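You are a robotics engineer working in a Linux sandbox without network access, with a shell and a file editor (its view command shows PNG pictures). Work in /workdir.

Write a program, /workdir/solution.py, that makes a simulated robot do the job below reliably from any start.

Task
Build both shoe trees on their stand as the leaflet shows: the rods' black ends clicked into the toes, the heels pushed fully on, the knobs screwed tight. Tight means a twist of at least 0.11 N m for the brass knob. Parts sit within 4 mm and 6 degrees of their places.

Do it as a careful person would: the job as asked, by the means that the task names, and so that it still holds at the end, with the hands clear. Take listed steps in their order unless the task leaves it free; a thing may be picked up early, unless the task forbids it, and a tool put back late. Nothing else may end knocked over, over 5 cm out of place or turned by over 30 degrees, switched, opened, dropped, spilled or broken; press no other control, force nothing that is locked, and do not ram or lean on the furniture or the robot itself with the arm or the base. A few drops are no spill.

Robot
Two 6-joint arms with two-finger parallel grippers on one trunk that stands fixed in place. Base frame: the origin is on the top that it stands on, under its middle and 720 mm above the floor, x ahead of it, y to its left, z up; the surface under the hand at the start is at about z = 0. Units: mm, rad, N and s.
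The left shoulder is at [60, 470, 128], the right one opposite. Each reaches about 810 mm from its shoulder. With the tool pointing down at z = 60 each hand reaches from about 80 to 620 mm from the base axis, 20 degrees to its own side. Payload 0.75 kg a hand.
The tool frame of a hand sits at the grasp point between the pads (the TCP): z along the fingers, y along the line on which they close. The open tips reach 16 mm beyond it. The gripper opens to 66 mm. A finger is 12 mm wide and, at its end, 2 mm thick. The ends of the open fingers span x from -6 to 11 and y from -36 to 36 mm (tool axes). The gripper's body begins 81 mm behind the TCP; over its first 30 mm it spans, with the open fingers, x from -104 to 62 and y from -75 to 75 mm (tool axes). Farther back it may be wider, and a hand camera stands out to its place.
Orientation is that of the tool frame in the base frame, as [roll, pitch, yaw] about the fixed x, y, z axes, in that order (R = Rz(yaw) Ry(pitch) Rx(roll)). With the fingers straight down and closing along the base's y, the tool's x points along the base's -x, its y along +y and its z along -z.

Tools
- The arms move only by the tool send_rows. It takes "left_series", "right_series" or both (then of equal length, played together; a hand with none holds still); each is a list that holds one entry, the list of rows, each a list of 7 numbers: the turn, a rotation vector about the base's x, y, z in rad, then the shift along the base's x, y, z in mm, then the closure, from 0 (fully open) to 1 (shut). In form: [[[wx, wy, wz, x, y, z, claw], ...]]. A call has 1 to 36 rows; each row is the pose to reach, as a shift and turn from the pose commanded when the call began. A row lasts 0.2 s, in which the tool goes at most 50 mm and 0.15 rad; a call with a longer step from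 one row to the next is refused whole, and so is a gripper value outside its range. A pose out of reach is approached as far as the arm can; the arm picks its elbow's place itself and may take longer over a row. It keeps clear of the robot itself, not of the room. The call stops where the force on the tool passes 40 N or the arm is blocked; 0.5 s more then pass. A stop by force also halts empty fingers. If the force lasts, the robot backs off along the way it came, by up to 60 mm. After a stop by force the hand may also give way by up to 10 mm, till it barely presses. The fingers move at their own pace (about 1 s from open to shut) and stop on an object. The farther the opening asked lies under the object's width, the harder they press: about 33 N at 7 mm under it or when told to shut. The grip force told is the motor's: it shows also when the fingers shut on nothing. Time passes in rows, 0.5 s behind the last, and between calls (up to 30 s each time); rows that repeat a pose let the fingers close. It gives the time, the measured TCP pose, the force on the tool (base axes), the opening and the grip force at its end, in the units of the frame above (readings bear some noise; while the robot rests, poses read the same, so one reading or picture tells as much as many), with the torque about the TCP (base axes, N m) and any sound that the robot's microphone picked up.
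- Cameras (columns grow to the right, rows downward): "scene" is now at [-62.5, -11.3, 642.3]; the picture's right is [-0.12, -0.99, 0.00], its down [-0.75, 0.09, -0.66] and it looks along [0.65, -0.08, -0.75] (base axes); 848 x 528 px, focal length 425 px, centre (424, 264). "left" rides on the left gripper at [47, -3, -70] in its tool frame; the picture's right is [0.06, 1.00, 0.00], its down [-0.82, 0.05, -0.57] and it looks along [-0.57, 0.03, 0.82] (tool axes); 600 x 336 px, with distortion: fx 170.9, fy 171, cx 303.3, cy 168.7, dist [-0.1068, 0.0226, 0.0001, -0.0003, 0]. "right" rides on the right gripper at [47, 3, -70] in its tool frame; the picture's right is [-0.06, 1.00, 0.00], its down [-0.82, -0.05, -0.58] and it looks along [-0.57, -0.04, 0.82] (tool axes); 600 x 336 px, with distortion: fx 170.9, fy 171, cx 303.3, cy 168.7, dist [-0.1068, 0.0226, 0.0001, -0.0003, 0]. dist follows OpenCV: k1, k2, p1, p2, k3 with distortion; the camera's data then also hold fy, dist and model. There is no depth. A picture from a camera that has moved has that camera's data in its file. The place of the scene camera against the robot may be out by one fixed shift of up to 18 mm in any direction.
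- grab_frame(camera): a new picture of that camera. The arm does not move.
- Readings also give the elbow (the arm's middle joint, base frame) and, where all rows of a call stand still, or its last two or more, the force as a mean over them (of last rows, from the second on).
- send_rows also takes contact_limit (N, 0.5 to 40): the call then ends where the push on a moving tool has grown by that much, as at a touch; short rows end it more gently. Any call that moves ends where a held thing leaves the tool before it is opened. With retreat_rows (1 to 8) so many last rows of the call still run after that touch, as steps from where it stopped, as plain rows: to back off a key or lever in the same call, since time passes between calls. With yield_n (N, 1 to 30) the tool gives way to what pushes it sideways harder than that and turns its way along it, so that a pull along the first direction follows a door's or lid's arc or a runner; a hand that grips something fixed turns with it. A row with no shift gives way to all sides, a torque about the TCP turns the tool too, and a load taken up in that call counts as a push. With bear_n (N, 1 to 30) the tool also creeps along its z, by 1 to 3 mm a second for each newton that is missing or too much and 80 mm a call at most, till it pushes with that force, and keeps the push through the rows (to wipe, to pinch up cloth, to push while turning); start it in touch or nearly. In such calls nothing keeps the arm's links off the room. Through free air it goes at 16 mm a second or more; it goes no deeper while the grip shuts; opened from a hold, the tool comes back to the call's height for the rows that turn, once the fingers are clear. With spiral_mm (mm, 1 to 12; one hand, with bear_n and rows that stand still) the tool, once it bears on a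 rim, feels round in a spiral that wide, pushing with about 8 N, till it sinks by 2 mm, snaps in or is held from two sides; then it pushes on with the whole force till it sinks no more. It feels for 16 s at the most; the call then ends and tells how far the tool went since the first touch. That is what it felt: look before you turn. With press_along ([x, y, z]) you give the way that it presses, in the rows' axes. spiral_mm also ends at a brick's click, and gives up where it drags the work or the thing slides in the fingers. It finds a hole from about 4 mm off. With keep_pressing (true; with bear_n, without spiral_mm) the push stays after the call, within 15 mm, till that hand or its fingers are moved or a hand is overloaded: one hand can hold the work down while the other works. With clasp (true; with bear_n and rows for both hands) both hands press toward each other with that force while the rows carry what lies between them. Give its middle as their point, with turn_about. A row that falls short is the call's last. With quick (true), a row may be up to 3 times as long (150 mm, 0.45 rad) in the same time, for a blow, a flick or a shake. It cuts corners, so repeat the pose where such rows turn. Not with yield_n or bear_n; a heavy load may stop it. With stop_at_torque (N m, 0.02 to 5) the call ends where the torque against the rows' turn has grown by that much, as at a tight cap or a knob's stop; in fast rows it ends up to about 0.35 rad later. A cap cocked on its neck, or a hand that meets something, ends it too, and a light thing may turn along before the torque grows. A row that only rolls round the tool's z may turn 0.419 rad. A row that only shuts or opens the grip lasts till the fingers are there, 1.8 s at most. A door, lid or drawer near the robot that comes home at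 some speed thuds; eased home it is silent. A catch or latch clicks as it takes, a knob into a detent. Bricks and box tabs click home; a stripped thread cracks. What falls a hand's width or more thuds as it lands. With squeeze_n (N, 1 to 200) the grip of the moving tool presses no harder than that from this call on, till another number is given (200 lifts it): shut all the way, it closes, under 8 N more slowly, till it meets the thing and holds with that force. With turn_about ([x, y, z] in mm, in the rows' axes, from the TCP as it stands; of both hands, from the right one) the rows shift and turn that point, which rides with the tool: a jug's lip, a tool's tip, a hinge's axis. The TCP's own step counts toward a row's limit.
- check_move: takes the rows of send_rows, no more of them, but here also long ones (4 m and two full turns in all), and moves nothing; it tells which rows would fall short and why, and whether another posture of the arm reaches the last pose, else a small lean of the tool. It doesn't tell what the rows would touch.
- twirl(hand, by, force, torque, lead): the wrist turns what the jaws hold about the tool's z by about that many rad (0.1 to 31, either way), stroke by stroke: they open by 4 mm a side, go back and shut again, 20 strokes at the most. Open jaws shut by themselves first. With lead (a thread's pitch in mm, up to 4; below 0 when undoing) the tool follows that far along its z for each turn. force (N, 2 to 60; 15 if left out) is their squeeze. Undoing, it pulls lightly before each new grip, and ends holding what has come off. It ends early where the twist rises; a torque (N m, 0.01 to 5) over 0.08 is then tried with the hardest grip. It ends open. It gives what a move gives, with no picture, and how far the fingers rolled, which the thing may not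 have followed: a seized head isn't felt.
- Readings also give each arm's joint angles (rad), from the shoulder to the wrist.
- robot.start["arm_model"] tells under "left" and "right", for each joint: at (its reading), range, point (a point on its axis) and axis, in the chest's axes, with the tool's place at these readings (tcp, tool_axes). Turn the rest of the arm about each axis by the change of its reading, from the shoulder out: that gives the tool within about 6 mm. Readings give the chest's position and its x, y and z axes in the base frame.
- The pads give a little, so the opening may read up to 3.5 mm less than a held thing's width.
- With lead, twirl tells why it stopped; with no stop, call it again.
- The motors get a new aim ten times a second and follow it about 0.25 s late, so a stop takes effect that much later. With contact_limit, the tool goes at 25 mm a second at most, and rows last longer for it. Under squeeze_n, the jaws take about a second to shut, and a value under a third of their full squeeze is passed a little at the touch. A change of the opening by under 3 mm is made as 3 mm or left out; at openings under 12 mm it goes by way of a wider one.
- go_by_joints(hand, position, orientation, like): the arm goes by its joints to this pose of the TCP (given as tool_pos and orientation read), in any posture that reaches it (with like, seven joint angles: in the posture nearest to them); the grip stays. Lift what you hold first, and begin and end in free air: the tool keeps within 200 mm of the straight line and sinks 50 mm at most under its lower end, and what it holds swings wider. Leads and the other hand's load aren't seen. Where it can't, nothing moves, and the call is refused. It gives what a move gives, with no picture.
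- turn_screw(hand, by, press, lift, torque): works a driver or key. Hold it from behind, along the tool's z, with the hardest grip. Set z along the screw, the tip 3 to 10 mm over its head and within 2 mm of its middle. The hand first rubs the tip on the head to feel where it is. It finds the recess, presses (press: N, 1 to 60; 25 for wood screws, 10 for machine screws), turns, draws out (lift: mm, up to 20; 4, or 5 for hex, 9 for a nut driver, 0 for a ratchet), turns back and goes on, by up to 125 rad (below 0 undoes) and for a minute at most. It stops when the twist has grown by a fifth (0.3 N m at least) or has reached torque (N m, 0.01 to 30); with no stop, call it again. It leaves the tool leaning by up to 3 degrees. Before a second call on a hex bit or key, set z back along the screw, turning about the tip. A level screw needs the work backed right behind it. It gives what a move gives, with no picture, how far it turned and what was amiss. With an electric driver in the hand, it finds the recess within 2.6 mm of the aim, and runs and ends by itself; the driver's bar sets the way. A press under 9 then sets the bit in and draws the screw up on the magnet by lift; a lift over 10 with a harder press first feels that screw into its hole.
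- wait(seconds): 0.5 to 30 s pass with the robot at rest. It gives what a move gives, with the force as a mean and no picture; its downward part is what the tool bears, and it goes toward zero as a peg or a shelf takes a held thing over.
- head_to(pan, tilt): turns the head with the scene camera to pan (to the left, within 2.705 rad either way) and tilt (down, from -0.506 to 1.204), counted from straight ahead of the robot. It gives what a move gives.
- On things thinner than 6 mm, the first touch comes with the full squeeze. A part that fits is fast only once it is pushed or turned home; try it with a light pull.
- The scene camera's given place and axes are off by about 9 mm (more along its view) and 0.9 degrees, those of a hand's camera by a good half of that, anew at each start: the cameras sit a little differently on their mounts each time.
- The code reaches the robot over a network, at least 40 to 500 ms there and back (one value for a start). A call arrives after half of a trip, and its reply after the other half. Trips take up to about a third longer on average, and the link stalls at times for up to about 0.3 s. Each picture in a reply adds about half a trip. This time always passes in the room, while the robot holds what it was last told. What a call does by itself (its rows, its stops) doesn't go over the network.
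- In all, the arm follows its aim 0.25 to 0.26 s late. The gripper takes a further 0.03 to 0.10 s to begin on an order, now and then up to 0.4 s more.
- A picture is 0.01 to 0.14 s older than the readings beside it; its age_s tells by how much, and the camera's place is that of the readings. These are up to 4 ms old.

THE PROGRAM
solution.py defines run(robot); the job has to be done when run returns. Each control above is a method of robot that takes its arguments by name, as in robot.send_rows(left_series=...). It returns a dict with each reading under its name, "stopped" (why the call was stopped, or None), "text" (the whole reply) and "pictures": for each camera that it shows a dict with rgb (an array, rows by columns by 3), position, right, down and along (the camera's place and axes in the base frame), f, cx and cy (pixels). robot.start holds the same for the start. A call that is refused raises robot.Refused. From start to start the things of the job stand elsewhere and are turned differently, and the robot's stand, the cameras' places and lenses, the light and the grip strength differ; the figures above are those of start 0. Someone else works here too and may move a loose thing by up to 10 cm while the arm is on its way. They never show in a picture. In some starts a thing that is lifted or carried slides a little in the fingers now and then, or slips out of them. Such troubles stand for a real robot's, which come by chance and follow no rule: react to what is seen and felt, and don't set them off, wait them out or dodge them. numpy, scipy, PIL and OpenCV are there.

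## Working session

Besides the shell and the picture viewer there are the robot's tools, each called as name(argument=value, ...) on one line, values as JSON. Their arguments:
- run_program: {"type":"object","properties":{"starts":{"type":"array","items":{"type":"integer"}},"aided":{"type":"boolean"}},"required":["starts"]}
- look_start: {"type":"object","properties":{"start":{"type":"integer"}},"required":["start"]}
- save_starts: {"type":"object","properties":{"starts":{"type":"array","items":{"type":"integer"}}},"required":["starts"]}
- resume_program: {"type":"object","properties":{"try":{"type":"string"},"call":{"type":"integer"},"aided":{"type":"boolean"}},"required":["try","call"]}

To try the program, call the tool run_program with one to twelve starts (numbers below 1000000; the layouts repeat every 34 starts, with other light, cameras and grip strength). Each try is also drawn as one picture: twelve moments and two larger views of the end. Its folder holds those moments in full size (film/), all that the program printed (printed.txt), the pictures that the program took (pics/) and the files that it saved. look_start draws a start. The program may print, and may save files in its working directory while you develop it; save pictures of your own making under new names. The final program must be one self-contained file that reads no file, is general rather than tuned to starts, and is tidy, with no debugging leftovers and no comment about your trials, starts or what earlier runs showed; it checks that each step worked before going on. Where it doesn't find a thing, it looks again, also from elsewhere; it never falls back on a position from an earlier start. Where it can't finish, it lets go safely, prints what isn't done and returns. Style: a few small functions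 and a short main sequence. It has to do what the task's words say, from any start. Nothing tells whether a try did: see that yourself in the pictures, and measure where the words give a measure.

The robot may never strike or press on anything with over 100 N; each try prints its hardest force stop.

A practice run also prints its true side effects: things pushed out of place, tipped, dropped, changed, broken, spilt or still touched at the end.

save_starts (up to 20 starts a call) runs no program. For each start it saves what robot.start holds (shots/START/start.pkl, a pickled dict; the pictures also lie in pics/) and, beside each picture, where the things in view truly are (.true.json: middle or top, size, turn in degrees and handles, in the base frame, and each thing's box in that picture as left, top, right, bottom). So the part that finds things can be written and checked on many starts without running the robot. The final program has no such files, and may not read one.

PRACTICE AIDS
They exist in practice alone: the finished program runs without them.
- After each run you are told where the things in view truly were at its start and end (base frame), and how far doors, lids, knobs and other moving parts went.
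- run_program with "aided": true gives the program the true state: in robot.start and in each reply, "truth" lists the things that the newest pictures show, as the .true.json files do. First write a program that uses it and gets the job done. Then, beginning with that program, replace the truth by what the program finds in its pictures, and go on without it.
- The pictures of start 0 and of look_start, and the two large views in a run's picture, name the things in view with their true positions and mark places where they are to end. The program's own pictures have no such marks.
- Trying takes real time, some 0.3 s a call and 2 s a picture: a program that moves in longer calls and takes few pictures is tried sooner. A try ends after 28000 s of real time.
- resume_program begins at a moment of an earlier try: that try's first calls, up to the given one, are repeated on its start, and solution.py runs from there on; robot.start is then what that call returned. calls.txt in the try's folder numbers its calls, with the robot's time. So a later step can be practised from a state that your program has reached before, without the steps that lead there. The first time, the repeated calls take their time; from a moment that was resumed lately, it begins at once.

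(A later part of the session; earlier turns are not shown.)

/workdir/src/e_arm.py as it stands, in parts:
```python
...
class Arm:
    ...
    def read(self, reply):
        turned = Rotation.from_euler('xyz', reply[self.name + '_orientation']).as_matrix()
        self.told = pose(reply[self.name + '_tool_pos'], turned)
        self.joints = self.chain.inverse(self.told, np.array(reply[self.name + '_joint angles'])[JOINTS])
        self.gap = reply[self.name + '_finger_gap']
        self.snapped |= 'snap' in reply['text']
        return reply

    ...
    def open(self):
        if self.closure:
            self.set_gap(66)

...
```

```bash
cd /workdir; sed -n '228,300p' runs/028_start3071/log.txt | cut -c1-200; sed -n '400,470p' runs/028_start3071/log.txt | grep -E "TIP|tip|before|ROD|MISHAP|STOP|mouth|TOE|snap" | cut -c1-200; cat dev/hooks.py
```

```text
206 462s   tip at [-0.1 -6.6 -0.4]
207 464s   TIP [ 0.7  0.  -0.5] [ 0.5  4.2 -0.2] [-8.70 -13.90 -0.20]
208 466s   TIP [ 0.7  0.  -0.5] [ 0.2 10.8 -0.5] [-8.50 -13.10 0.30]
209 469s   TIP [ 0.7  0.  -0.5] [ 0.6 20.2 -0.4] [-8.90 -13.20 0.50]
212 474s   set_gap right 20 ->  gap 19.80 N 0.00
213 476s   move right <43.1 -48.3 97.8 | h92.0 z(23.9 15.4 -)> -> None err [-0.8  1.   2.2  0.3  0.   0.2] F [10.4 14.  -3.4] gap 19.80
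213 476s  insert_rod -> None
214 478s  set_gap right 66 ->  gap 66.00 N 0.00
215 483s  move right <50.7 -10.3 100.0 | h90.0 z(0.0 15.0 -)> -> None err [ 0.2 -0.6 -0.9 -0.2 -0.1  0.1] F [-14.9 -15.   -3.2] gap 66.00
216 485s  move right <50.7 -10.3 66.5 | h90.0 z(0.0 15.0 -)> -> None err [ 0.5  0.4 -0.5 -0.2  0.1 -0.1] F [3.1 2.2 5.4] gap 66.00
218 486s  fit_part pic49 SeatedToe <50.0 13.0 26.6 | h-0.0 z(0.0 0.0 +)> arr -> Fit(0.62 n60 <49.3 13.5 26.6 | h0.6 z(-0.0 -0.0 +)> [-1.2  0.5  0.1  0.  -0.   0.6])
218 486s  fit_part pic49 SeatedToe <50.0 17.0 26.6 | h-0.0 z(0.0 0.0 +)> arr -> Fit(0.66 n64 <49.3 13.6 26.6 | h0.6 z(-0.0 -0.0 +)> [-1.2 -3.4  0.   0.  -0.   0.6])
218 486s  ROD Fit(0.75 n66 <64.4 13.8 46.3 | h0.7 z(-25.0 -4.6 +)> [ 0.1 -0.  -0.6  4.7  0.   0.1]) Fit(0.73 n66 <64.4 13.8 46.5 | h0.9 z(-25.0 -5.9 +)> [ 0.1 -0.  -0.4  2.  -0.   0.3])
219 489s  set_gap right 0 ->  gap 8.70 N 21.30
220 491s     # send_rows {} STOP stopped in row 4 (right hand): the held thing left the tool; the commanded pose is now the measured one []
221 493s      ! the right hand was stopped on its way
221 493s MISHAP the right hand was stopped on its way
221 493s > clear 
222 495s  move right <60.3 -14.2 125.0 | h89.3 z(1.3 14.9 -)> -> None err [ 2.6  2.3 12.5  1.1 -1.3 -0. ] F [-0.9 -1.2 -8.4] gap 0.00
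223 501s  move right <-89.9 -270.0 290.0 | h39.8 z(0.0 0.0 -)> -> None err [ 0.3  2.   5.9 -0.9 -0.4  0.4] F [7.5 9.  6.3] gap 0.00
225 506s  move left <48.7 109.6 130.5 | h-89.5 z(0.7 -45.5 -)> -> None err [ 1.7 -1.4 12.1 -0.7 -1.3 -0.2] F [-0.9 -1.1 -8.9] gap 0.00
227 519s  move left <-87.8 294.0 290.0 | h-40.2 z(0.0 -0.0 -)> -> None err [ 2.3 -3.9  3.4  0.6 -0.1 -0.8] F [ 4.5 -3.6 -2.7] gap 0.00
227 519s clear -> None
227 519s > fit_rod  50 15
227 519s  > press  50
227 519s   > clear 
227 519s   clear -> None
229 522s   set_gap right 66 ->  gap 66.00 N 0.00
230 526s   move right <0.6 -94.9 166.4 | h90.0 z(0.0 0.0 -)> -> None err [ 0.4 -3.4  0.6  0.8  0.4 -0.2] F [-10.  -13.2  -4.5] gap 66.00
232 528s   anchor  <-1.5 -1.3 -0.0 | h-0.1 z(-0.0 -0.0 +)> -> None
233 530s   set_gap left 0 ->  gap 0.00 N 16.80
235 543s   move left <50.0 107.7 110.0 | h-90.0 z(0.0 -45.0 -)> -> None err [ 0.1  3.8  0.1 -0.2  0.1  0.9] F [-6.1  6.7  3.5] gap 0.00
236 545s   move left <50.0 107.7 96.6 | h-90.0 z(0.0 -45.0 -)> -> None err [ 3.2  0.6  3.1 -0.5 -0.5  0.7] F [0.9 0.5 5.4] gap 0.00
237 547s   move left <50.0 103.7 82.6 | h-90.0 z(0.0 -45.0 -)> 8 -> None err [-2.3  3.1 -3.3  0.4  0.4  0.5] F [-4.5  2.5  2.4] gap 0.00
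239 551s  press -> None
240 554s  move right <50.7 -10.3 100.0 | h90.0 z(0.0 15.0 -)> -> None err [ 1.4 -3.8 -1.1  0.  -0.  -0.4] F [-11.  -12.5  -0.4] gap 66.00
241 556s  move right <50.7 -10.3 66.5 | h90.0 z(0.0 15.0 -)> -> None err [-0.5 -0.8 -1.2  0.   0.3 -0.3] F [2.7 2.2 6.5] gap 66.00
243 557s  fit_part pic51 SeatedToe <50.0 13.0 26.6 | h-0.0 z(0.0 0.0 +)> arr -> Fit(0.77 n75 <48.7 14.6 26.6 | h0.5 z(-0.0 -0.0 +)> [-1.7  1.6 -0.   0.  -0.   0.5])
243 557s  fit_part pic51 SeatedToe <50.0 17.0 26.6 | h-0.0 z(0.0 0.0 +)> arr -> Fit(0.77 n75 <48.8 14.7 26.5 | h0.6 z(-0.0 -0.0 +)> [-1.7 -2.3 -0.   0.  -0.   0.6])
243 557s  ROD Fit(0.69 n61 <63.6 14.8 46.8 | h1.3 z(-25.0 -4.5 +)> [-0.1 -0.  -0.1  4.3  0.   0.8]) Fit(0.75 n68 <63.7 14.7 46.7 | h0.6 z(-25.0 -6.5 +)> [-0.  -0.  -0.1  2.9  0.   0.1])
244 560s  set_gap right 0 ->  gap 0.00 N 16.20
245 562s  move right <50.6 -10.7 100.0 | h89.8 z(-0.1 15.0 -)> -> None err [ 1.3 -0.7 -1.  -0.1 -0.1 -0.1] F [ 0.4 -0.7 -8.8] gap 0.00
246 567s  move right <61.3 -113.4 100.0 | h90.5 z(23.4 19.3 -)> -> None err [-0.1  0.1  3.2  0.  -0.   0.3] F [10.1 12.6 -1. ] gap 0.00
247 569s  move right <61.3 -113.4 69.2 | h90.5 z(23.4 19.3 -)> -> None err [-2.7 -1.6  1.2  0.1  0.2  0.1] F [1.2 1.4 6.2] gap 0.00
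248 571s  move right <61.3 -109.4 49.2 | h90.5 z(23.4 19.3 -)> 8 -> None err [-1.  -0.2  1.1  0.1 -0.  -0.1] F [-6.2 -8.2  3.7] gap 0.00
249 573s  move right <61.3 -98.4 49.2 | h90.5 z(23.4 19.3 -)> 8 -> None err [ 0.6 -2.4  0.8 -0.2 -0.2  0.1] F [ -8.8 -11.1   2.6] gap 0.00
250 576s  before 8 [ 4.1 -3.5  0.3] [-12.10 -18.80 6.10]
251 577s  before 12 [ 5.7 -2.8  0.5] [-7.90 -17.50 5.30]
252 579s  before 15 [ 6.5 -2.4  0.9] [-10.90 -24.70 0.70]
253 581s  before 18 [ 7.4 -1.9  1.2] [-7.00 -24.60 4.60]
254 583s  before 21 [ 8.3 -1.2  1.2] [-9.60 -30.00 4.10]
255 585s    # send_rows {} STOP stopped in row 5 (right hand): the force on the tool passed its limit at 40 N (the readings are from after the stop); the commanded pose is now the measured one []
256 587s  before 24 [ 9.1 -0.3  1.5] [-3.40 -3.90 -0.50]
257 589s    # send_rows {} STOP stopped in row 5 (right hand): the force on the tool passed its limit at 40 N (the readings are from after the stop); the commanded pose is now the measured one []
258 591s  before 26 [11.8  1.5  0.5] [-0.70 -0.90 0.10]
259 593s    # send_rows {} STOP stopped in row 5 (right hand): the force on the tool passed its limit at 40 N (the readings are from after the stop); the commanded pose is now the measured one []
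262 599s     ! the rod did not click into the toe
262 599s MISHAP the rod did not click into the toe
262 599s > clear 
263 602s  move right <63.5 -96.6 125.0 | h89.8 z(23.8 19.8 -)> -> None err [ 1.   2.5 -3.3  0.2  0.1 -0.6] F [-0.1  0.7 -8.9] gap 0.00
264 609s  move right <-87.9 -268.9 290.0 | h39.9 z(0.0 0.0 -)> -> None err [ 3.1  4.1  3.4 -1.  -0.2  0.3] F [ 2.2  0.5 -8. ] gap 0.00
266 614s  move left <51.4 116.4 129.4 | h-86.6 z(1.5 -46.2 -)> -> None err [-0.6 -0.3  0.5 -0.2  0.1 -0.3] F [-0.3 -1.  -8.8] gap 0.00
268 627s  move left <-86.9 295.1 290.0 | h-40.1 z(0.0 -0.0 -)> -> None err [ 4.1 -3.1  3.7  1.2 -0.6 -0. ] F [ 3.5 -2.4 -3.6] gap 0.00
268 627s clear -> None
268 627s > fit_rod  50 15
268 627s  > press  50
268 627s   > clear 
268 627s   clear -> None
270 630s   set_gap right 66 ->  gap 66.00 N 0.10
271 635s   move right <0.6 -94.9 166.4 | h90.0 z(0.0 0.0 -)> -> None err [ 0.5 -1.5 -1.3  0.6  0.4 -0.5] F [-10.2 -12.6  -4. ] gap 66.00
273 636s   anchor  <0.3 3.3 -0.0 | h0.3 z(-0.0 0.0 +)> -> None
274 638s   set_gap left 0 ->  gap 0.00 N 17.10
276 651s   move left <50.0 107.7 110.0 | h-90.0 z(0.0 -45.0 -)> -> None err [ 0.2  4.6 -0.5  0.2  0.4  1.3] F [-9.5  9.2  1.9] gap 0.00
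398 987s  ROD Fit(0.71 n65 <65.2 15.1 46.7 | h1.3 z(-25.0 -6.8 +)> [-0.   0.  -0.3  7.   0.   0.2]) Fit(0.75 n68 <65.3 15.1 46.8 | h1.4 z(-25.0 -7.7 +)> [ 0.1  0.  -0.2  3.9  0.   0.3])
405 1005s  before 8 [ 4.1 -4.9  0.1] [-10.20 -20.30 6.10]
406 1007s  before 12 [ 4.9 -4.4  0.4] [-10.70 -18.60 4.60]
407 1009s  before 15 [ 6.3 -3.9  0.2] [-11.30 -27.20 2.60]
408 1011s  before 18 [ 7.2 -3.6  0.5] [-11.50 -26.10 4.40]
409 1012s  before 21 [ 8.2 -2.8  1.1] [-13.30 -33.50 1.70]
410 1014s  before 24 [ 9.3 -1.5  1.3] [-13.50 -35.10 6.10]
411 1016s    # send_rows {} STOP stopped in row 3 (right hand): the force on the tool passed its limit at 40 N (the readings are from after the stop); the commanded pose is now the measured one []
412 1018s  before 26 [10.9 -1.6  2.5] [1.40 -0.50 -0.40]
413 1020s    # send_rows {}  heard: snap ['heard']
421 1036s  ROD Fit(0.11 n9 <34.1 18.2 47.0 | h-3.9 z(-24.9 2.3 +)> [-2.2  0.   0.2 -0.8 -0.  -5. ]) Fit(0.06 n5 <35.9 18.2 46.9 | h-4.4 z(-25.3 -1.1 +)> [-0.4  0.   0.  -0.7  0.  -5.5])


# ======== development hooks ========
import pickle as _pk, traceback as _tb, os as _os, time as _tm
np.set_printoptions(precision=1, suppress=True, linewidth=200)
_OUT = open('log.txt', 'w'); _ST = dict(depth=0, calls=0, t=0., pics=[], robot=None)
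def _f(v):
    if isinstance(v, np.ndarray) and v.shape == (4, 4):
        R = v[:3, :3]
        return '<%.1f %.1f %.1f | h%.1f z(%.1f %.1f %s)>' % (*v[:3, 3], heading(v), *np.degrees(np.arcsin(np.clip(R[:2, 2], -1, 1))), '+' if R[2, 2] > 0 else '-')
    if isinstance(v, Fit): return 'Fit(%.2f n%d %s %s)' % (v.share, v.count, _f(getattr(v, 'pose', '')), v.x * [1, 1, 1, 57.3, 57.3, 57.3] if len(v.x) == 6 else '')
    if isinstance(v, type): return v.__name__
    if isinstance(v, Arm): return v.name
    if isinstance(v, Picture): return 'pic%s' % getattr(v, 'n', '')
    if isinstance(v, (list, tuple)): return '[' + ' '.join(_f(x) for x in v[:8]) + ']'
    if isinstance(v, np.ndarray): return str(v) if v.size <= 8 else 'arr'
    if isinstance(v, (float, np.floating)): return '%.2f' % v
    if isinstance(v, (int, str, bool, np.bool_, np.integer)) or v is None: return str(v)
    return ''
def note(*a): print('%d %.0fs' % (_ST['calls'], _ST['t']), ' ' * _ST['depth'] + ' '.join(_f(x) for x in a), file=_OUT, flush=True)
def _loud(e): note('   !', str(e))
_finit = Failed.__init__
Failed.__init__ = lambda s, *a: (Exception.__init__(s, *a), _loud(s))[0]
def _trace(owner, name, enter=False, extra=None):
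    d = owner if isinstance(owner, dict) else None
    if (name not in d) if d is not None else not hasattr(owner, name): return
    fn = d[name] if d is not None else getattr(owner, name)
    def w(*a, **k):
        if enter: note('>', name, *a)
        _ST['depth'] += 1
        try: r = fn(*a, **k)
        finally: _ST['depth'] -= 1
        if not _ST.get('mute'): note(name, *(() if enter else a), '->', r, *(extra(a, k, r) if extra else ()))
        return r
    if d is not None: d[name] = w
    else: setattr(owner, name, w)
class _Proxy:
    def __init__(s, r): s._r = r; s.start = r.start; s.Refused = r.Refused
    def __getattr__(s, n):
        fn = getattr(s._r, n)
        def w(**k):
            r = fn(**k)
            if n == 'check_move':
                _ST['calls'] += 1
                if 'short' in r['text']: note('  # check', r['text'][:110])
                return r
            _ST['calls'] += 1; _ST['t'] = r.get('time', _ST['t']); _ST['last'] = r
            opts = {a: b for a, b in k.items() if 'series' not in a}
            tail = [l for l in r['text'].split('\n') if l.strip() and not l.startswith(('time', 'left', 'right', 'chest', 'head', 'stops so far', 'hardest press'))]
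            if n != 'grab_frame' and (r.get('stopped') or tail and tail != _ST.get('plain') or set(opts) - {'squeeze_n', 'seconds'}):
                note('  #', n, str(opts), 'STOP' if r.get('stopped') else '', ' / '.join(tail)[:400], str([a for a, b in r.items() if not a.startswith(('time', 'left', 'right', 'chest', 'head', 'text', 'stop', 'pictures', 'truth'))])[:200])
            if 'truth' in r: _ST['truth'] = r['truth']
            return r
        return w
_grab = grab
def grab(robot, camera):
    r = robot.grab_frame(camera=camera); d = r['pictures'][camera]; p = Picture(d); p.n = len(_ST['pics']); p.traces = []; p.cam = camera
    _flush(); _ST['pics'].append(p); p.data = d; p.truth = r.get('truth'); return p
def _flush():
    for p in _ST['pics']:
        if p is not None:
            _pk.dump(dict(data=p.data, cam=p.cam, pose=p.pose, tool=getattr(p, 'tool', None), joints=getattr(p, 'joints', None), free=np.packbits(p.free), traces=p.traces[-4:], t=_ST['t'], truth=p.truth), open('p%03d.pkl' % p.n, 'wb'))
    _ST['pics'][:] = [None] * len(_ST['pics'])
_init = Fit.__init__
def _fit(s, picture, *a, **k):
    _init(s, picture, *a, **k)
    if hasattr(s, 'trace') and hasattr(picture, 'traces') and not _ST.get('mute'): picture.traces.append(s.trace)
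Fit.__init__ = _fit
def _muted(name):
    if name not in globals(): return
    fn = globals()[name]
    def w(*a, **k):
        m = _ST.get('mute'); _ST['mute'] = True
        try: r = fn(*a, **k)
        finally: _ST['mute'] = m
        if name == 'recognise' and r is not None: fit_part(a[0], a[1], r, spread((.3, .3)))
        return r
    globals()[name] = w
def _where(a, k, r):
    arm = a[0]; e = step_between(a[1], arm.pose) * [1, 1, 1, 57.3, 57.3, 57.3]
    return 'err', e, 'F', np.array(_ST['last'].get(arm.name + '_force', [0.]), float), 'gap', arm.gap
_G = globals()
for _n in ('recognise', 'fit_stand'): _muted(_n)
_muted('recognise_knob')
for _n in ('fit_part', 'sightings', 'recognise', 'recognise_knob', 'find_stand', 'rod_guesses'): _trace(_G, _n)
_trace(Bench, 'anchor')
for _n in ('calibrate', 'seat_toe', 'fit_rod', 'insert_rod', 'mount_heel', 'start_knob', 'tighten_knob', 'fetch_knob', 'true_up'): _trace(_G, _n, True)
for _n in ('move', 'settle'): _trace(Arm, _n, extra=_where)
_trace(Arm, 'set_gap', extra=lambda a, k, r: ('gap', a[0].gap, 'N', r[a[0].name + '_grip_force']))
if 0: _trace(Arm, 'press', extra=lambda a, k, r: (a[0].pose, 'F', np.array(_ST['last'].get(a[0].name + '_force', [0.]), float), 'gap', a[0].gap))
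for _n in ('fit_stand', 'fit_fingers'): _trace(Calibration, _n)
for _n in ('find', 'take', 'examine', 'clear', 'press'): _trace(Bench, _n, True)
for _n in ('choose',): _trace(Bench, _n)
_send = Arm.send; _SENDS = []
def _s(self, aims, *a, **k):
    a0, q0 = self.aim, self.joints; r = _send(self, aims, *a, **k)
    _SENDS.append(dict(arm=self.name, call=_ST['calls'], a0=a0, q0=q0, aim=aims[-1], q=self.joints, doubt=self.doubt.copy(), sag=self.sag.copy(), F=r[self.name + '_force'], M=r[self.name + '_torque'], k=k, n=len(aims), gap=self.gap, J=self.chain.forward(self.joints, True)[1], lag0=self.lag(self.joints, 0), text=r['text']))
    return r
Arm.send = _s
def _plain(o):
    if isinstance(o, (Bench, Arm, Chain, Calibration)): return {'__': type(o).__name__, **{k: _plain(v) for k, v in vars(o).items() if k not in ('robot', 'arms', 'hold', 'other')}}
    return o
def checkpoint(bench, name, **extra):
    d = _plain(bench); d['placed'] = {(k[0].__name__, *k[1:]): T for k, T in bench.placed.items()}; d['loose'] = []; d['extra'] = extra; d['time'] = _ST['t']
    _pk.dump(d, open('cp_%s.pkl' % name, 'wb')); note('CHECKPOINT', name, 'call', _ST['calls'])
def restore(robot, path):
    def build(d):
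        o = object.__new__(_G[d['__']])
        for k, v in d.items(): setattr(o, k, build(v) if isinstance(v, dict) and '__' in v else v)
        return o
    b = build(_pk.load(open(path, 'rb'))); b.placed = {(_G[k[0]], *k[1:]): T for k, T in b.placed.items()}
    b.sighted, b.misses, b.hemmed_in, b.failed_grips = [], 0, [], []; b.left.snapped = b.right.snapped = False; vars(b).setdefault('knack', np.array([.7, 0, -.5]))
    b.robot = b.left.robot = b.right.robot = robot; b.arms = b.left, b.right; b.left.hold = b.right.hold = None; b.left.other, b.right.other = b.right, b.left
    return b
def truth(kind, T, picture=None):
    things = _ST.get('truth')
    if not things: return
    things = things['things'] if isinstance(things, dict) else things
    stand = [t for t in things if t['name'] == 'shoe tree stand']
    if stand: _ST['stand'] = stand[0]
    stand = _ST.get('stand'); S = inv(shift(*stand['centre'][:2]) @ turn(z=(stand['yaw'] + 45) % 90 - 45))
    mine = apply(T, dict(rod=(0, -38, 0), heel=(0, 0, 26), knob=(0, 0, 11), toe=(0, 57.5, 26))[kind])
    near = sorted(((norm(apply(S, t['centre']) - mine), k) for k, t in enumerate(things) if kind in t['name']))
    if near:
        t = things[near[0][1]]; note('TRUTH', kind, 'true', apply(S, t['centre']), 'mine-true', mine - apply(S, t['centre']), 'yaw', t.get('yaw'), 'tilt', t.get('tilt'), 'stand', str(stand['centre']), stand['yaw'], T)
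_run = run
def run(robot):
    try: (_G.get('dev_run') or _run)(_Proxy(robot))
    except Exception: note(_tb.format_exc()); print(_tb.format_exc()[-400:])
    _pk.dump(_SENDS, open('sends.pkl', 'wb')); _flush(); note('END cpu', _tm.process_time())

def resume(robot, pattern):
    import glob
    def off(path):
        d = _pk.load(open(path, 'rb'))
        return sum(norm(d[n]['told'][:3, 3] - robot.start[n + '_tool_pos']) for n in ('left', 'right')) + abs(d.get('time', 0) - robot.start['time'])
    path = min(sorted(glob.glob('/workdir/runs/' + pattern), reverse=True), key=off)
    note('RESUMED', path, off(path)); return restore(robot, path), path
```

View /workdir/runs/028_start3071/film/04_758s.png

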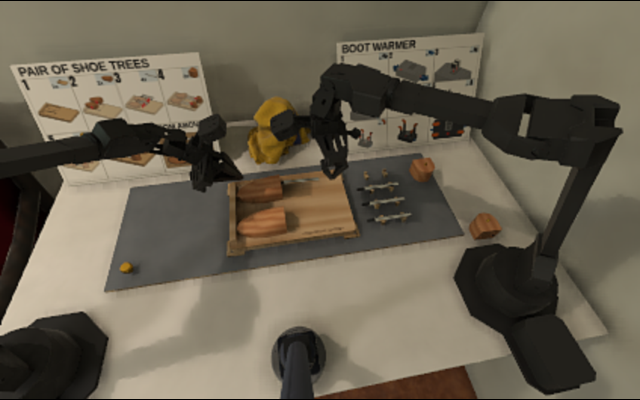

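```bash
cd /workdir; python - <<'E'
import glob,re
for d in sorted(glob.glob('runs/026_*')+glob.glob('runs/028_*')):
    L=open(d+'/log.txt').read().split('\n')
    out=[];cur=None;name=None
    for i,l in enumerate(L):
        m=re.search(r'> fit_rod\s+(\S+) (\S+)',l)
        if m: name=m.group(1)+','+m.group(2); cur=[]; out.append((name,cur))
        if cur is None: continue
        m=re.search(r'before (\d+) \[(.*?)\] \[(.*?)\]',l)
        if m: cur.append((int(m.group(1)),[float(v) for v in m.group(2).split()],[float(v) for v in m.group(3).split()]))
        if 'heard: snap' in l: cur.append('snap')
        if 'passed its limit' in l: cur.append('STOP')
        m=re.search(r'set_gap right 0 ->  gap (\S+)',l)
        if m and 0.5<float(m.group(1)) and 'ROD' in L[i-1]: cur.append('PINCH')
        if '> mount_heel' in l: break
    s=d[-4:]+' '
    for n,c in out:
        b=[x for x in c if isinstance(x,tuple)]
        s+='| %s: '%n+('%dN x%.0f>%.0f y%.0f>%.0f '%(b[-1][0],b[0][1][0],b[-1][1][0],b[0][1][1],b[-1][1][1]) if b else '')+' '.join(x for x in c if isinstance(x,str))+' '
    print(s)
E
```

```text
1033 | 50,15: 12N x2>2 y-0>0 snap | 50,-15: 15N x2>4 y-1>0 snap | -50,15: 12N x1>2 y1>1 snap | -50,-15: 12N x0>1 y-1>-1 snap 
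1034 | 50,15: 15N x2>3 y-1>2 snap | 50,-15: 18N x1>4 y-0>2 snap | -50,15: 12N x1>1 y1>2 snap | -50,-15: 12N x1>1 y1>2 snap 
1035 | 50,15: 12N x2>3 y-0>0 snap | 50,-15: 15N x2>3 y-1>2 snap | -50,15: 12N x0>0 y1>2 snap | -50,-15: 15N x1>3 y-1>-0 snap 
1037 | 50,15: 15N x2>4 y0>2 snap | 50,-15: 12N x2>2 y-1>-0 snap | -50,15: 15N x1>2 y0>2 snap | -50,-15: 12N x1>1 y0>1 snap 
1040 | 50,15: 15N x1>2 y1>2 snap | 50,-15: 18N x1>3 y-1>1 snap | -50,15: 15N x1>3 y1>2 snap | -50,-15: 15N x0>1 y0>1 snap 
1041 | 50,15: 12N x1>2 y1>1 snap | 50,-15: 18N x1>4 y-0>1 snap STOP | -50,15: 12N x1>1 y1>2 snap | -50,-15: 15N x2>2 y-0>1 snap 
1042 | 50,15: 15N x2>2 y-0>1 snap | 50,-15: 12N x2>2 y-1>-1 snap | -50,15: 12N x1>2 y0>0 snap | -50,-15: 21N x2>4 y-2>0 STOP snap STOP 
1044 | 50,15: 12N x2>2 y0>0 snap | 50,-15: 18N x1>3 y-1>1 snap | -50,15: 12N x0>1 y1>1 snap | -50,-15:  | -50,-15:  | -50,-15: STOP | -50,-15:  | -50,-15:  | -50,-15:  | -50,-15:  
1046 | 50,15: 15N x2>4 y0>2 snap | 50,-15: 18N x1>3 y-1>2 snap STOP | -50,15: 15N x1>3 y1>3 snap | -50,-15: 21N x2>6 y-0>2 STOP snap STOP 
1049 | 50,15: 12N x1>1 y-0>0 snap | 50,-15: 15N x1>3 y-1>0 snap | -50,15: 12N x2>2 y0>0 snap | -50,-15: 15N x1>2 y1>2 snap 
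1050 | 50,15: 15N x2>3 y-1>2 snap | 50,-15: 18N x0>1 y0>2 snap | -50,15: 12N x0>1 y1>1 snap | -50,-15: 15N x1>2 y0>1 snap STOP 
1051 | 50,15: 12N x2>2 y1>1 snap | 50,-15: 18N x2>4 y-0>1 snap | -50,15: 15N x1>2 y-1>2 snap | -50,-15: 21N x3>6 y-0>2 STOP snap STOP 
3060 | 50,15: 12N x0>0 y1>2 snap | 50,-15: 12N x2>3 y-0>0 snap | -50,15: 15N x2>3 y1>2 snap | -50,-15: 15N x1>1 y1>3 snap 
3062 | 50,15: 15N x2>4 y-2>1 snap | 50,-15: 18N x1>3 y-0>1 snap | -50,15: 21N x2>6 y-1>1 STOP snap STOP | -50,-15: 15N x1>2 y0>2 snap 
3068 | 50,15: 15N x2>4 y-1>2 snap | 50,-15: 18N x4>7 y-1>-0 snap | -50,15: 15N x1>3 y0>2 snap | -50,-15: 12N x2>3 y0>1 snap 
3071 | 50,15: PINCH | 50,15: 26N x4>12 y-4>2 STOP STOP STOP | 50,15: 26N x5>-20 y-5>67  | 50,15: 26N x4>-12 y-5>52  | 50,15: 26N x4>-26 y-5>73  | 50,15: 26N x4>11 y-5>-2 STOP snap | 50,-15: 15N x1>2 y1>2 PINCH snap | -50,15: 12N x1>3 y-0>1 snap | -50,-15: 12N x1>2 y0>1 PINCH snap 
3076 | 50,15: 15N x4>5 y-0>1 snap | 50,-15: 15N x3>4 y-1>0 snap | -50,15: 12N x3>3 y0>1 snap | -50,-15: 12N x3>3 y0>1 snap 
3080 | 50,15: 12N x2>2 y-0>0 snap | 50,-15: 12N x2>2 y-1>-1 snap | -50,15: 15N x1>3 y0>1 snap | -50,-15: 18N x1>1 y-1>0 snap 
3083 | 50,15: 15N x0>2 y0>2 snap | 50,-15: 18N x2>4 y0>2 snap STOP | -50,15: 12N x2>2 y1>2 snap | -50,-15: 15N x2>3 y0>2 snap 
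3084 | 50,15: 15N x2>3 y-1>2 snap | 50,-15: 15N x1>2 y-0>1 snap | -50,15: 12N x-0>-0 y1>2 snap | -50,-15: 15N x1>2 y-2>-1 snap 
3088 | 50,15: 12N x1>2 y0>1 snap | 50,-15: 18N x2>4 y-1>1 snap | -50,15: 12N x1>2 y1>2 snap | -50,-15: 15N x2>4 y-1>-0 snap 
3092 | 50,15: 12N x1>2 y-0>1 snap | 50,-15: 24N x3>7 y-2>2 STOP snap | -50,15: 15N x1>3 y1>2 snap | -50,-15: 12N x2>2 y-0>0 snap 
3093 | 50,15: 15N x-1>-0 y0>2 snap | 50,-15: 18N x1>3 y1>2 snap STOP | -50,15: 12N x0>2 y2>2 snap | -50,-15: 15N x0>4 y1>2 snap 
3118 | 50,15: 15N x1>2 y0>1 snap | 50,-15:  | 50,-15: 15N x1>2 y-1>0 snap | -50,15: 12N x1>2 y0>1 snap | -50,-15: 15N x2>4 y-0>1 snap 
```

```bash
cd /workdir; grep -h -o "heard: [a-z ]*" runs/02[4-8]_*/log.txt | sort | uniq -c; python - <<'E'
import glob,re
for d in sorted(glob.glob('runs/02[0-8]_*')):
    try: L=open(d+'/log.txt').read().split('\n')
    except Exception: continue
    last=None
    for i,l in enumerate(L):
        m=re.search(r'> take\s+(\w+) (\w+) (<.*?>)',l)
        if m: last=(m.group(2),m.group(3),l.split()[1])
        if 'left the tool' in l or 'slipped out' in l and 'MISHAP' in l or 'no longer' in l and 'MISHAP' in l:
            nxt=next((x for x in L[i:] if '> take' in x),'')
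            m=re.search(r'> take\s+(\w+) (\w+) (<.*?>)',nxt)
            print(d[5:],l.split()[1],'SLIP' if 'no longer' not in l else 'MOVED',last,'->',m and (m.group(2),m.group(3)))
E
```

```text
    155 heard: snap 
020_start11 729s MOVED ('Rod', '<-24.3 -202.8 24.3 | h0.7 z(0.5 -4.5 +)>', '714s') -> ('Rod', '<-24.0 -200.7 22.9 | h0.2 z(0.0 0.0 +)>')
020_start28 1035s MOVED ('Rod', '<26.1 -235.0 24.7 | h0.9 z(-1.2 -5.2 +)>', '1021s') -> ('Rod', '<26.7 -233.0 22.9 | h0.0 z(0.0 0.0 +)>')
020_start3 949s MOVED ('Rod', '<25.7 -231.3 22.1 | h0.9 z(-1.9 -8.7 +)>', '934s') -> ('Rod', '<25.9 -230.6 22.9 | h-0.6 z(0.0 0.0 +)>')
020_start5 278s SLIP ('Toe', '<-62.4 200.7 9.4 | h-6.1 z(0.0 -0.0 +)>', '248s') -> ('Toe', '<-55.1 147.2 34.2 | h-0.9 z(1.9 11.3 +)>')
024_start38 1510s SLIP ('Knob', '<-88.1 399.8 9.0 | h-1.5 z(0.0 -0.0 +)>', '1474s') -> ('Knob', '<-89.9 402.7 9.0 | h-1.7 z(0.0 -0.0 +)>')
024_start38 2212s SLIP ('Knob', '<-173.2 29.3 0.0 | h2.3 z(-0.0 0.0 +)>', '2182s') -> ('Knob', '<-166.4 80.1 11.4 | h-141.1 z(-42.4 47.6 +)>')
024_start41 2535s SLIP ('Knob', '<-180.9 29.0 0.0 | h-0.1 z(-0.0 0.0 +)>', '2035s') -> ('Heel', '<-55.2 -90.5 32.6 | h-6.5 z(-0.0 -0.0 +)>')
024_start42 256s SLIP ('Toe', '<-63.0 200.6 9.4 | h-6.0 z(0.0 -0.0 +)>', '233s') -> ('Toe', '<-61.4 199.0 9.4 | h-3.8 z(0.0 -0.0 +)>')
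024_start53 724s SLIP ('Rod', '<-23.6 -202.8 22.9 | h0.1 z(0.0 0.0 +)>', '644s') -> ('Rod', '<-73.7 -202.9 22.9 | h0.1 z(-0.0 -0.0 +)>')
024_start53 1038s SLIP ('Heel', '<61.4 -369.6 8.8 | h0.1 z(-0.1 0.0 +)>', '1014s') -> ('Heel', '<56.2 -361.3 8.8 | h2.1 z(-0.1 0.0 +)>')
025_start43 1462s SLIP ('Knob', '<116.8 382.0 9.0 | h-0.8 z(0.0 -0.0 +)>', '1433s') -> ('Knob', '<115.8 382.0 20.4 | h80.7 z(-77.6 12.4 -)>')
025_start43 1779s SLIP ('Knob', '<-11.5 343.7 20.4 | h-165.4 z(1.2 -88.8 -)>', '1744s') -> ('Knob', '<-4.4 345.7 20.4 | h167.7 z(1.9 -88.1 -)>')
025_start45 218s MOVED ('Toe', '<61.7 200.3 9.4 | h4.1 z(0.0 -0.0 +)>', '205s') -> ('Toe', '<-62.4 200.4 9.4 | h-6.0 z(0.0 -0.0 +)>')
025_start62 1519s SLIP ('Knob', '<-101.2 459.6 22.0 | h-179.9 z(0.0 0.0 -)>', '1478s') -> ('Knob', '<-67.9 507.8 11.4 | h-176.0 z(7.2 -82.8 -)>')
026_start1050 215s SLIP ('Toe', '<61.6 200.1 9.3 | h4.1 z(0.0 -0.0 +)>', '189s') -> ('Toe', '<62.2 200.6 9.2 | h4.9 z(-0.0 -0.0 +)>')
026_start1050 267s SLIP ('Toe', '<62.2 200.6 9.2 | h4.9 z(-0.0 -0.0 +)>', '241s') -> ('Toe', '<61.4 199.4 9.2 | h4.3 z(-0.0 -0.0 +)>')
027_start2040 212s MOVED ('Heel', '<-67.4 225.2 9.1 | h-82.6 z(-0.0 0.0 +)>', '192s') -> ('Heel', '<-124.3 -444.4 3.5 | h66.1 z(0.9 -9.9 +)>')
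027_start2060 157s SLIP ('Heel', '<18.7 -471.1 -0.2 | h97.1 z(-0.1 0.1 +)>', '129s') -> ('Heel', '<-17.7 -466.1 -0.2 | h90.8 z(0.0 0.1 +)>')
028_start3060 1180s SLIP ('Heel', '<-123.2 -441.7 5.4 | h68.0 z(-0.2 -11.3 +)>', '1149s') -> ('Heel', '<-140.2 -431.3 5.5 | h75.3 z(-1.3 -13.5 +)>')
028_start3068 211s SLIP ('Toe', '<61.2 200.9 9.4 | h3.9 z(0.0 -0.0 +)>', '184s') -> ('Toe', '<59.0 202.9 9.4 | h3.9 z(0.0 -0.0 +)>')
028_start3071 491s SLIP ('Rod', '<76.0 -203.6 22.9 | h0.7 z(-0.0 -0.0 +)>', '413s') -> ('Rod', '<27.7 -200.5 22.9 | h0.3 z(-0.0 0.0 +)>')
028_start3088 1162s MOVED ('Heel', '<53.0 -114.8 32.8 | h0.5 z(-0.0 -0.0 +)>', '1152s') -> ('Heel', '<53.0 -99.6 40.7 | h1.1 z(-1.0 -21.5 +)>')
028_start3092 211s SLIP ('Toe', '<61.8 200.0 9.3 | h4.0 z(0.0 -0.0 +)>', '184s') -> ('Toe', '<64.5 197.2 9.3 | h4.5 z(-0.0 -0.0 +)>')
028_start3092 1009s SLIP ('Heel', '<-10.6 -370.7 8.8 | h145.1 z(-0.1 0.0 +)>', '970s') -> ('Heel', '<40.2 -193.6 8.9 | h-61.4 z(-0.0 -0.0 +)>')
028_start3093 233s SLIP ('Toe', '<61.1 200.1 9.3 | h3.8 z(-0.0 -0.0 +)>', '205s') -> ('Toe', '<62.2 189.9 9.4 | h5.4 z(0.0 -0.0 +)>')
028_start3093 1133s SLIP ('Heel', '<39.5 -445.0 4.1 | h161.7 z(-4.9 -9.5 +)>', '1101s') -> ('Heel', '<-110.5 -461.1 0.1 | h-124.1 z(-0.0 -0.0 +)>')
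028_start3118 487s MOVED ('Rod', '<25.3 -203.4 22.9 | h0.4 z(0.0 0.0 +)>', '469s') -> ('Rod', '<25.7 -203.3 22.9 | h0.3 z(0.0 0.0 +)>')
```

```bash
cd /workdir; awk '$1>=505 && $1<=600' runs/028_start3088/log.txt | grep -v -E "^\S+ \S+ +(> clear|clear|set_gap|settle)" | cut -c1-190 | head -90
```

```text
505 1076s   sightings pic85 Heel -> [<-50.9 -394.6 9.0 | h-0.0 z(0.0 0.0 +)> <-166.6 -259.0 0.0 | h-0.0 z(0.0 0.0 +)>]
505 1076s   > examine  right Heel <-166.6 -259.0 0.0 | h-0.0 z(0.0 0.0 +)>
507 1084s    move right <-120.1 -276.9 119.2 | h155.3 z(-0.0 0.0 -)> -> None err [ 0.7 -0.   0.9  0.7  0.1 -0.4] F [ 8.2 10.2  2.7] gap 65.70
509 1085s    sightings pic86 Heel -> [<-170.8 -252.6 0.0 | h-0.0 z(0.0 0.0 +)>]
509 1085s     best Fit(0.98 n86 <-164.9 -249.7 4.0 | h179.8 z(-11.0 -0.2 +)> [ 0.  -0.   0.1 -0.1 -0.4 -0.1])
509 1085s     fit_part pic86 Heel <-164.9 -249.7 4.0 | h179.8 z(-11.0 -0.2 +)> arr -> Fit(0.98 n86 <-164.9 -249.7 4.0 | h179.8 z(-11.0 -0.2 +)> [ 0. -0.  0.  0. -0.  0.])
509 1085s    recognise pic86 Heel <-170.8 -252.6 0.0 | h-0.0 z(0.0 0.0 +)> -> <-164.9 -249.7 4.0 | h179.8 z(-11.0 -0.2 +)>
509 1085s    sightings pic86 Knob -> []
509 1085s    sightings pic86 Heel -> []
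509 1085s   examine -> <-164.9 -249.7 4.0 | h179.8 z(-11.0 -0.2 +)>
509 1085s  find -> [right <-164.9 -249.7 4.0 | h179.8 z(-11.0 -0.2 +)>]
510 1085s     # check right hand would fall short: row 3, 4, 5, 6, 7, 8, 9, 10, 11, 12 (row 3: joint 6 at its end (1 is at the shoul
511 1085s  choose  right Heel <-164.9 -249.7 4.0 | h179.8 z(-11.0 -0.2 +)> [<0.0 11.0 38.0 | h90.0 z(0.0 0.0 -)> <0.0 5.0 38.0 | h-90.0 z(0.0 -0.0 -)> <3.0 0.0 38.0 | h-0.0 z(0.0 0.0 -)> <-3
511 1085s  > take  right Heel <-164.9 -249.7 4.0 | h179.8 z(-11.0 -0.2 +)> <0.0 5.0 38.0 | h-90.0 z(0.0 -0.0 -)>
513 1097s   move right <-179.1 -245.7 125.0 | h89.8 z(11.0 0.2 -)> -> None err [-0.7  0.4  0.5  0.2  0.2  0.5] F [ 3.6  6.5 -0.9] gap 65.70
514 1099s   move right <-182.7 -255.0 95.2 | h89.8 z(11.0 0.2 -)> -> None err [-1.2  1.3  0.   0.  -0.1  0.5] F [1.3 2.5 8. ] gap 65.70
516 1101s   fit_part pic87 Heel <-164.9 -249.7 4.0 | h179.8 z(-11.0 -0.2 +)> arr -> Fit(0.97 n83 <-163.6 -250.0 4.2 | h179.2 z(-11.1 0.0 +)> [ 1.3 -0.3  0.3 -0.1 -0.  -0.6])
517 1104s   move right <-175.4 -255.2 64.8 | h89.8 z(11.0 0.2 -)> 10 -> None err [ 0.  -0.2  1.  -0.1 -0.3 -0.2] F [-0.2  2.7  7.6] gap 65.70
519 1105s   fit_part pic88 Heel <-163.6 -250.0 4.0 | h179.8 z(-11.0 -0.2 +)> arr -> Fit(0.91 n82 <-163.7 -250.0 4.7 | h179.3 z(-11.1 0.2 +)> [-0.2  0.2  0.7 -0.3 -0.1 -0.5])
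520 1107s   move right <-172.9 -255.2 51.1 | h89.8 z(11.0 0.2 -)> 10 -> None err [ 0.5 -0.3  0.7 -0.3 -0.1 -0.2] F [-0.7  3.3  7.5] gap 65.70
521 1109s   move right <-171.0 -255.1 41.2 | h89.8 z(11.0 0.2 -)> 10 -> None err [ 0.9 -0.5  0.2  0.2  0.  -0.3] F [-0.4  3.1  7.6] gap 65.70
524 1112s   fit_part pic89 Heel <-5.8 -0.0 37.2 | h-90.0 z(-0.1 0.0 -)> arr <-170.0 -256.0 40.6 | h89.5 z(10.9 0.1 -)> -> Fit(0.92 n82 <-5.8 -0.2 35.8 | h-90.5 z(-0.4 0.5 -)> [-0.1 -0.  -1.4
524 1112s  take -> 
525 1115s  move right <-170.0 -256.0 113.5 | h89.5 z(10.9 0.1 -)> -> None err [-0.5 -0.9 -1.9 -0.3  0.1 -0.1] F [ -0.8   0.8 -10.5] gap 51.00
527 1127s  move right <50.0 -112.2 104.8 | h-90.0 z(0.0 -0.1 -)> -> None err [-0.6  0.3 -3.6  0.   0.1  0. ] F [-14.8 -16.4  -4.8] gap 51.00
529 1128s  fit_part pic90 Heel <-5.8 -0.2 35.8 | h-90.5 z(-0.4 0.5 -)> arr <49.7 -111.9 101.4 | h-90.0 z(-0.1 -0.0 -)> -> Fit(0.23 n17 <-10.6 0.2 52.9 | h-91.4 z(1.0 0.2 -)> [-4.3  0.2 17.2 
530 1130s  move right <50.1 -108.5 97.1 | h-91.0 z(-0.2 1.3 -)> 10 -> None err [0.1 0.6 1.7 0.2 0.2 0. ] F [3.  4.  9.4] gap 51.00
532 1134s  put down <51.9 -115.1 42.7 | h0.3 z(-0.6 -0.9 +)>
535 1139s  move right <51.3 -108.6 147.9 | h-90.7 z(0.3 2.3 -)> -> None err [-0.4 -0.2 -0.8 -0.2  0.1  0.1] F [-2.6 -1.9 -9.3] gap 65.90
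537 1151s  move right <52.7 -98.0 144.0 | h90.0 z(0.0 0.0 -)> -> None err [ 0.   1.4 -1.5 -0.2 -0.1  0.2] F [-1.8 -2.9  1.1] gap 65.90
539 1152s  fit_part pic91 Heel <50.0 -118.0 32.6 | h-0.0 z(0.0 0.0 +)> arr -> Fit(0.64 n51 <53.0 -114.8 32.8 | h0.5 z(-0.0 -0.0 +)> [ 3.   3.2  0.2  0.  -0.   0.5])
539 1152s  fit_part pic91 Heel <50.0 -113.0 32.6 | h-0.0 z(0.0 0.0 +)> arr -> Fit(0.50 n40 <51.4 -114.6 32.8 | h4.5 z(0.0 -0.0 +)> [ 1.3 -1.6  0.2  0.   0.   4.5])
539 1152s  fit_part pic91 Heel <50.0 -123.0 32.6 | h-0.0 z(0.0 0.0 +)> arr -> Fit(0.62 n50 <53.0 -114.8 32.8 | h0.5 z(-0.0 -0.0 +)> [ 3.   8.2  0.2  0.  -0.   0.5])
539 1152s  fit_part pic91 RoddedToe <50.0 15.0 26.6 | h-0.0 z(0.0 0.0 +)> arr -> Fit(0.79 n176 <49.3 14.2 26.6 | h0.6 z(-0.0 -0.0 +)> [-1.2 -0.8  0.   0.  -0.   0.6])
539 1152s  > take  right Heel <53.0 -114.8 32.8 | h0.5 z(-0.0 -0.0 +)> <-0.0 6.0 27.8 | h90.0 z(0.0 25.0 -)>
541 1159s   move right <53.1 -132.1 125.0 | h90.5 z(-0.2 25.0 -)> -> None err [ 0.9 -0.9  3.1 -0.1 -0.3 -0.2] F [15.5 13.1  1.5] gap 65.90
542 1161s   move right <53.1 -132.1 110.4 | h90.5 z(-0.2 25.0 -)> -> None err [-0.1 -0.1 -1.6  0.1 -0.4 -0.2] F [2.5 2.1 6.1] gap 65.90
544 1162s   fit_part pic92 Heel <53.0 -114.8 32.8 | h0.5 z(-0.0 -0.0 +)> arr -> Fit(0.28 n19 <51.2 -113.7 33.0 | h6.6 z(0.1 -0.1 +)> [-1.9  1.1  0.2  0.   0.1  6.1])
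544 1162s      ! the heel is no longer where it was
544 1162s MISHAP the heel is no longer where it was
545 1164s  move right <52.8 -132.0 125.0 | h90.3 z(0.1 25.0 -)> -> None err [-1.6 -0.9  0.3 -0.2 -0.   0.1] F [-1.1 -1.5 -9.7] gap 65.90
547 1174s  move right <-77.6 -299.1 290.0 | h40.1 z(0.0 0.0 -)> -> None err [-1.3  1.4  0.9  0.4  0.4  0.6] F [ 2.3  1.7 -5.4] gap 65.90
549 1178s  move left <50.7 110.4 130.1 | h-90.6 z(0.2 -46.1 -)> -> None err [ 2.   0.3  1.8 -0.2 -0.6 -0.2] F [-0.2 -2.1 -9.1] gap 0.00
551 1191s  move left <-78.2 264.9 290.0 | h-39.9 z(0.0 -0.0 -)> -> None err [-0.8 -1.3 -1.1 -0.4  0.4 -0.3] F [ 2.6 -0.6 -5.9] gap 0.00
551 1191s > mount_heel  50
551 1191s  > press  50
553 1195s   move right <2.8 -100.1 182.5 | h90.0 z(0.0 0.0 -)> -> None err [-0.2 -1.5 -1.9 -0.5  0.3 -0.1] F [-10.7 -16.8  -7.2] gap 65.90
555 1197s   anchor  <-0.1 -1.0 -0.0 | h0.0 z(-0.0 0.0 +)> -> None
558 1212s   move left <50.0 107.7 110.0 | h-90.0 z(0.0 -45.0 -)> -> None err [-2.8 -0.1 -1.2  0.5  0.5 -0.2] F [-0.2  3.   5.4] gap 0.00
559 1213s   move left <50.0 107.7 96.6 | h-90.0 z(0.0 -45.0 -)> -> None err [-0.7 -0.2 -0.5 -0.2 -0.  -0.2] F [ 1.9 -1.   6.2] gap 0.00
560 1215s   move left <50.0 103.7 82.6 | h-90.0 z(0.0 -45.0 -)> 8 -> None err [-1.4  0.1 -2.2  0.1  0.3 -0.2] F [-5.2  4.5  2.4] gap 0.00
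562 1219s  press -> None
562 1219s  > find  [right] Heel [  50.  -116.    54.6]
563 1219s   sightings pic94 Heel -> [<47.1 -108.4 32.6 | h-0.0 z(0.0 0.0 +)> <-50.9 -394.9 9.0 | h-0.0 z(0.0 0.0 +)>]
563 1219s   > examine  right Heel <47.1 -108.4 32.6 | h-0.0 z(0.0 0.0 +)>
565 1224s    move right <15.7 -146.1 151.8 | h50.0 z(0.0 0.0 -)> -> None err [ 1.1  0.7  0.2  0.4 -0.2  0. ] F [13.9 16.1  3.3] gap 65.90
567 1225s    sightings pic95 Heel -> [<59.3 -109.0 32.6 | h-0.0 z(0.0 0.0 +)>]
567 1225s     best Fit(0.91 n60 <53.0 -99.6 40.7 | h1.1 z(-1.0 -21.5 +)> [-0.4 -0.   0.6  0.7  0.2  0.1])
567 1225s     fit_part pic95 Heel <53.0 -99.6 40.7 | h1.1 z(-1.0 -21.5 +)> arr -> Fit(0.91 n60 <53.0 -99.6 40.7 | h1.1 z(-1.0 -21.5 +)> [-0. -0.  0. -0.  0.  0.])
567 1225s    recognise pic95 Heel <59.3 -109.0 32.6 | h-0.0 z(0.0 0.0 +)> -> <53.0 -99.6 40.7 | h1.1 z(-1.0 -21.5 +)>
567 1225s    sightings pic95 Knob -> []
567 1225s    sightings pic95 Heel -> []
567 1225s   examine -> <53.0 -99.6 40.7 | h1.1 z(-1.0 -21.5 +)>
567 1225s  find -> [right <53.0 -99.6 40.7 | h1.1 z(-1.0 -21.5 +)>]
568 1225s  choose  right Heel <53.0 -99.6 40.7 | h1.1 z(-1.0 -21.5 +)> [<0.0 11.0 38.0 | h90.0 z(0.0 0.0 -)> <0.0 5.0 38.0 | h-90.0 z(0.0 -0.0 -)> <3.0 0.0 38.0 | h-0.0 z(0.0 0.0 -)> <-3.0 0
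568 1225s  > take  right Heel <53.0 -99.6 40.7 | h1.1 z(-1.0 -21.5 +)> <0.0 11.0 38.0 | h90.0 z(0.0 0.0 -)>
570 1236s   move right <51.2 -123.5 131.2 | h90.5 z(1.0 21.5 -)> -> None err [ 0.5 -0.1  2.5 -0.1 -0.2 -0.3] F [11.9 10.5  1.8] gap 65.90
572 1237s   fit_part pic96 Heel <53.0 -99.6 40.7 | h1.1 z(-1.0 -21.5 +)> arr -> Fit(0.74 n52 <52.2 -101.0 41.0 | h0.9 z(-1.1 -21.7 +)> [-0.8 -1.4  0.3  0.2  0.  -0.2])
573 1240s   move right <50.9 -113.5 102.4 | h90.5 z(1.0 21.5 -)> 10 -> None err [ 0.9  0.1 -1.2 -0.1  0.1  0. ] F [4.1 2.3 6.6] gap 65.90
575 1241s   fit_part pic97 Heel <52.2 -101.0 40.7 | h1.1 z(-1.0 -21.5 +)> arr -> Fit(0.89 n62 <52.0 -100.9 41.0 | h1.8 z(-0.6 -22.0 +)> [-0.1 -0.1  0.3  0.5  0.1  0.8])
576 1243s   move right <51.0 -108.3 89.4 | h90.5 z(1.0 21.5 -)> 10 -> None err [-0.7 -0.6 -0.6 -0.2  0.3 -0.1] F [-0.9 -1.7  3.9] gap 65.90
577 1245s   move right <51.1 -104.6 80.1 | h90.5 z(1.0 21.5 -)> 10 -> None err [-0.1  0.5 -0.6  0.2 -0.1  0. ] F [3.5 2.4 6.2] gap 65.90
580 1248s   fit_part pic98 Heel <10.7 0.0 36.1 | h90.0 z(-0.3 -0.0 -)> arr <50.9 -104.4 78.2 | h90.4 z(1.2 21.8 -)> -> Fit(0.79 n50 <10.3 0.5 35.6 | h89.9 z(0.9 -1.1 -)> [-0.   0.1 -0.6 -1.1
580 1248s  take -> 
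581 1250s  move right <50.9 -104.4 119.1 | h90.4 z(1.2 21.8 -)> -> None err [-0.4 -1.5 -1.7 -0.2 -0.   0.1] F [-1.4 -1.4 -9.9] gap 51.40
582 1254s  move right <50.0 -107.5 103.8 | h90.0 z(0.0 0.3 -)> -> None err [-0.6  0.7 -1.3  0.1  0.2  0.3] F [-12.7 -16.1  -4.3] gap 51.40
584 1256s  fit_part pic99 Heel <10.3 0.5 35.6 | h89.9 z(0.9 -1.1 -)> arr <49.5 -106.6 102.6 | h90.3 z(-0.2 0.5 -)> -> Fit(0.87 n55 <9.5 0.5 35.7 | h89.9 z(1.9 -1.2 -)> [-0.4 -0.   0.1 -0.1 -
585 1258s  move right <50.0 -107.5 78.8 | h90.0 z(0.0 0.3 -)> 10 -> None err [ 1.7 -0.5  0.  -0.1 -0.1 -0.3] F [1.7 1.6 4.9] gap 51.40
587 1262s  put down <48.8 -117.0 30.8 | h0.3 z(-0.0 -0.2 +)>
590 1267s  move right <48.5 -107.1 118.0 | h90.3 z(0.0 0.5 -)> -> None err [ 1.3  0.4  0.6 -0.  -0.   0. ] F [-2.2 -2.1 -8.8] gap 66.00
591 1269s  move right <52.7 -98.0 144.0 | h90.0 z(0.0 0.0 -)> -> None err [-1.   0.  -2.   0.1  0.3  0.3] F [-15.4 -19.2  -7.2] gap 66.00
593 1270s  fit_part pic100 Heel <50.0 -118.0 32.6 | h-0.0 z(0.0 0.0 +)> arr -> Fit(0.85 n68 <48.3 -117.2 32.4 | h0.9 z(0.0 0.1 +)> [-1.7  0.9 -0.3 -0.1  0.   0.9])
593 1270s  fit_part pic100 Heel <50.0 -113.0 32.6 | h-0.0 z(0.0 0.0 +)> arr -> Fit(0.82 n66 <48.4 -117.1 32.3 | h1.1 z(0.0 0.1 +)> [-1.6 -4.1 -0.3 -0.1  0.   1.1])
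593 1270s  fit_part pic100 Heel <50.0 -123.0 32.6 | h-0.0 z(0.0 0.0 +)> arr -> Fit(0.80 n64 <48.5 -117.2 32.4 | h1.0 z(0.0 0.1 +)> [-1.6  5.9 -0.2 -0.1  0.   1. ])
593 1270s  fit_part pic100 RoddedToe <50.0 15.0 26.6 | h-0.0 z(0.0 0.0 +)> arr -> Fit(0.76 n171 <48.6 13.6 26.5 | h0.1 z(0.0 -0.1 +)> [-1.5 -1.4 -0.   0.1  0.   0.1])
593 1270s  > take  right Heel <48.3 -117.2 32.4 | h0.9 z(0.0 0.1 +)> <-0.0 6.0 27.8 | h90.0 z(0.0 25.0 -)>
595 1277s   move right <48.6 -134.4 125.0 | h90.9 z(-0.4 24.9 -)> -> None err [ 0.1 -0.2  4.8  0.1 -0.4 -0.1] F [14.4 12.7  0.8] gap 66.00
596 1279s   move right <48.6 -134.4 110.0 | h90.9 z(-0.4 24.9 -)> -> None err [ 0.4 -1.1 -1.9  0.1 -0.1 -0.2] F [-4.5 -4.1  1.8] gap 66.00
598 1280s   fit_part pic101 Heel <48.3 -117.2 32.4 | h0.9 z(0.0 0.1 +)> arr -> Fit(0.83 n59 <48.2 -116.4 31.9 | h0.9 z(-0.0 -0.0 +)> [-0.1  0.7 -0.5  0.1 -0.  -0.1])
599 1283s   move right <48.3 -120.6 81.9 | h90.9 z(-0.4 24.9 -)> 10 -> None err [-0.2  0.4 -0.8 -0.4 -0.   0. ] F [-11.1 -11.   -0.2] gap 66.00
```

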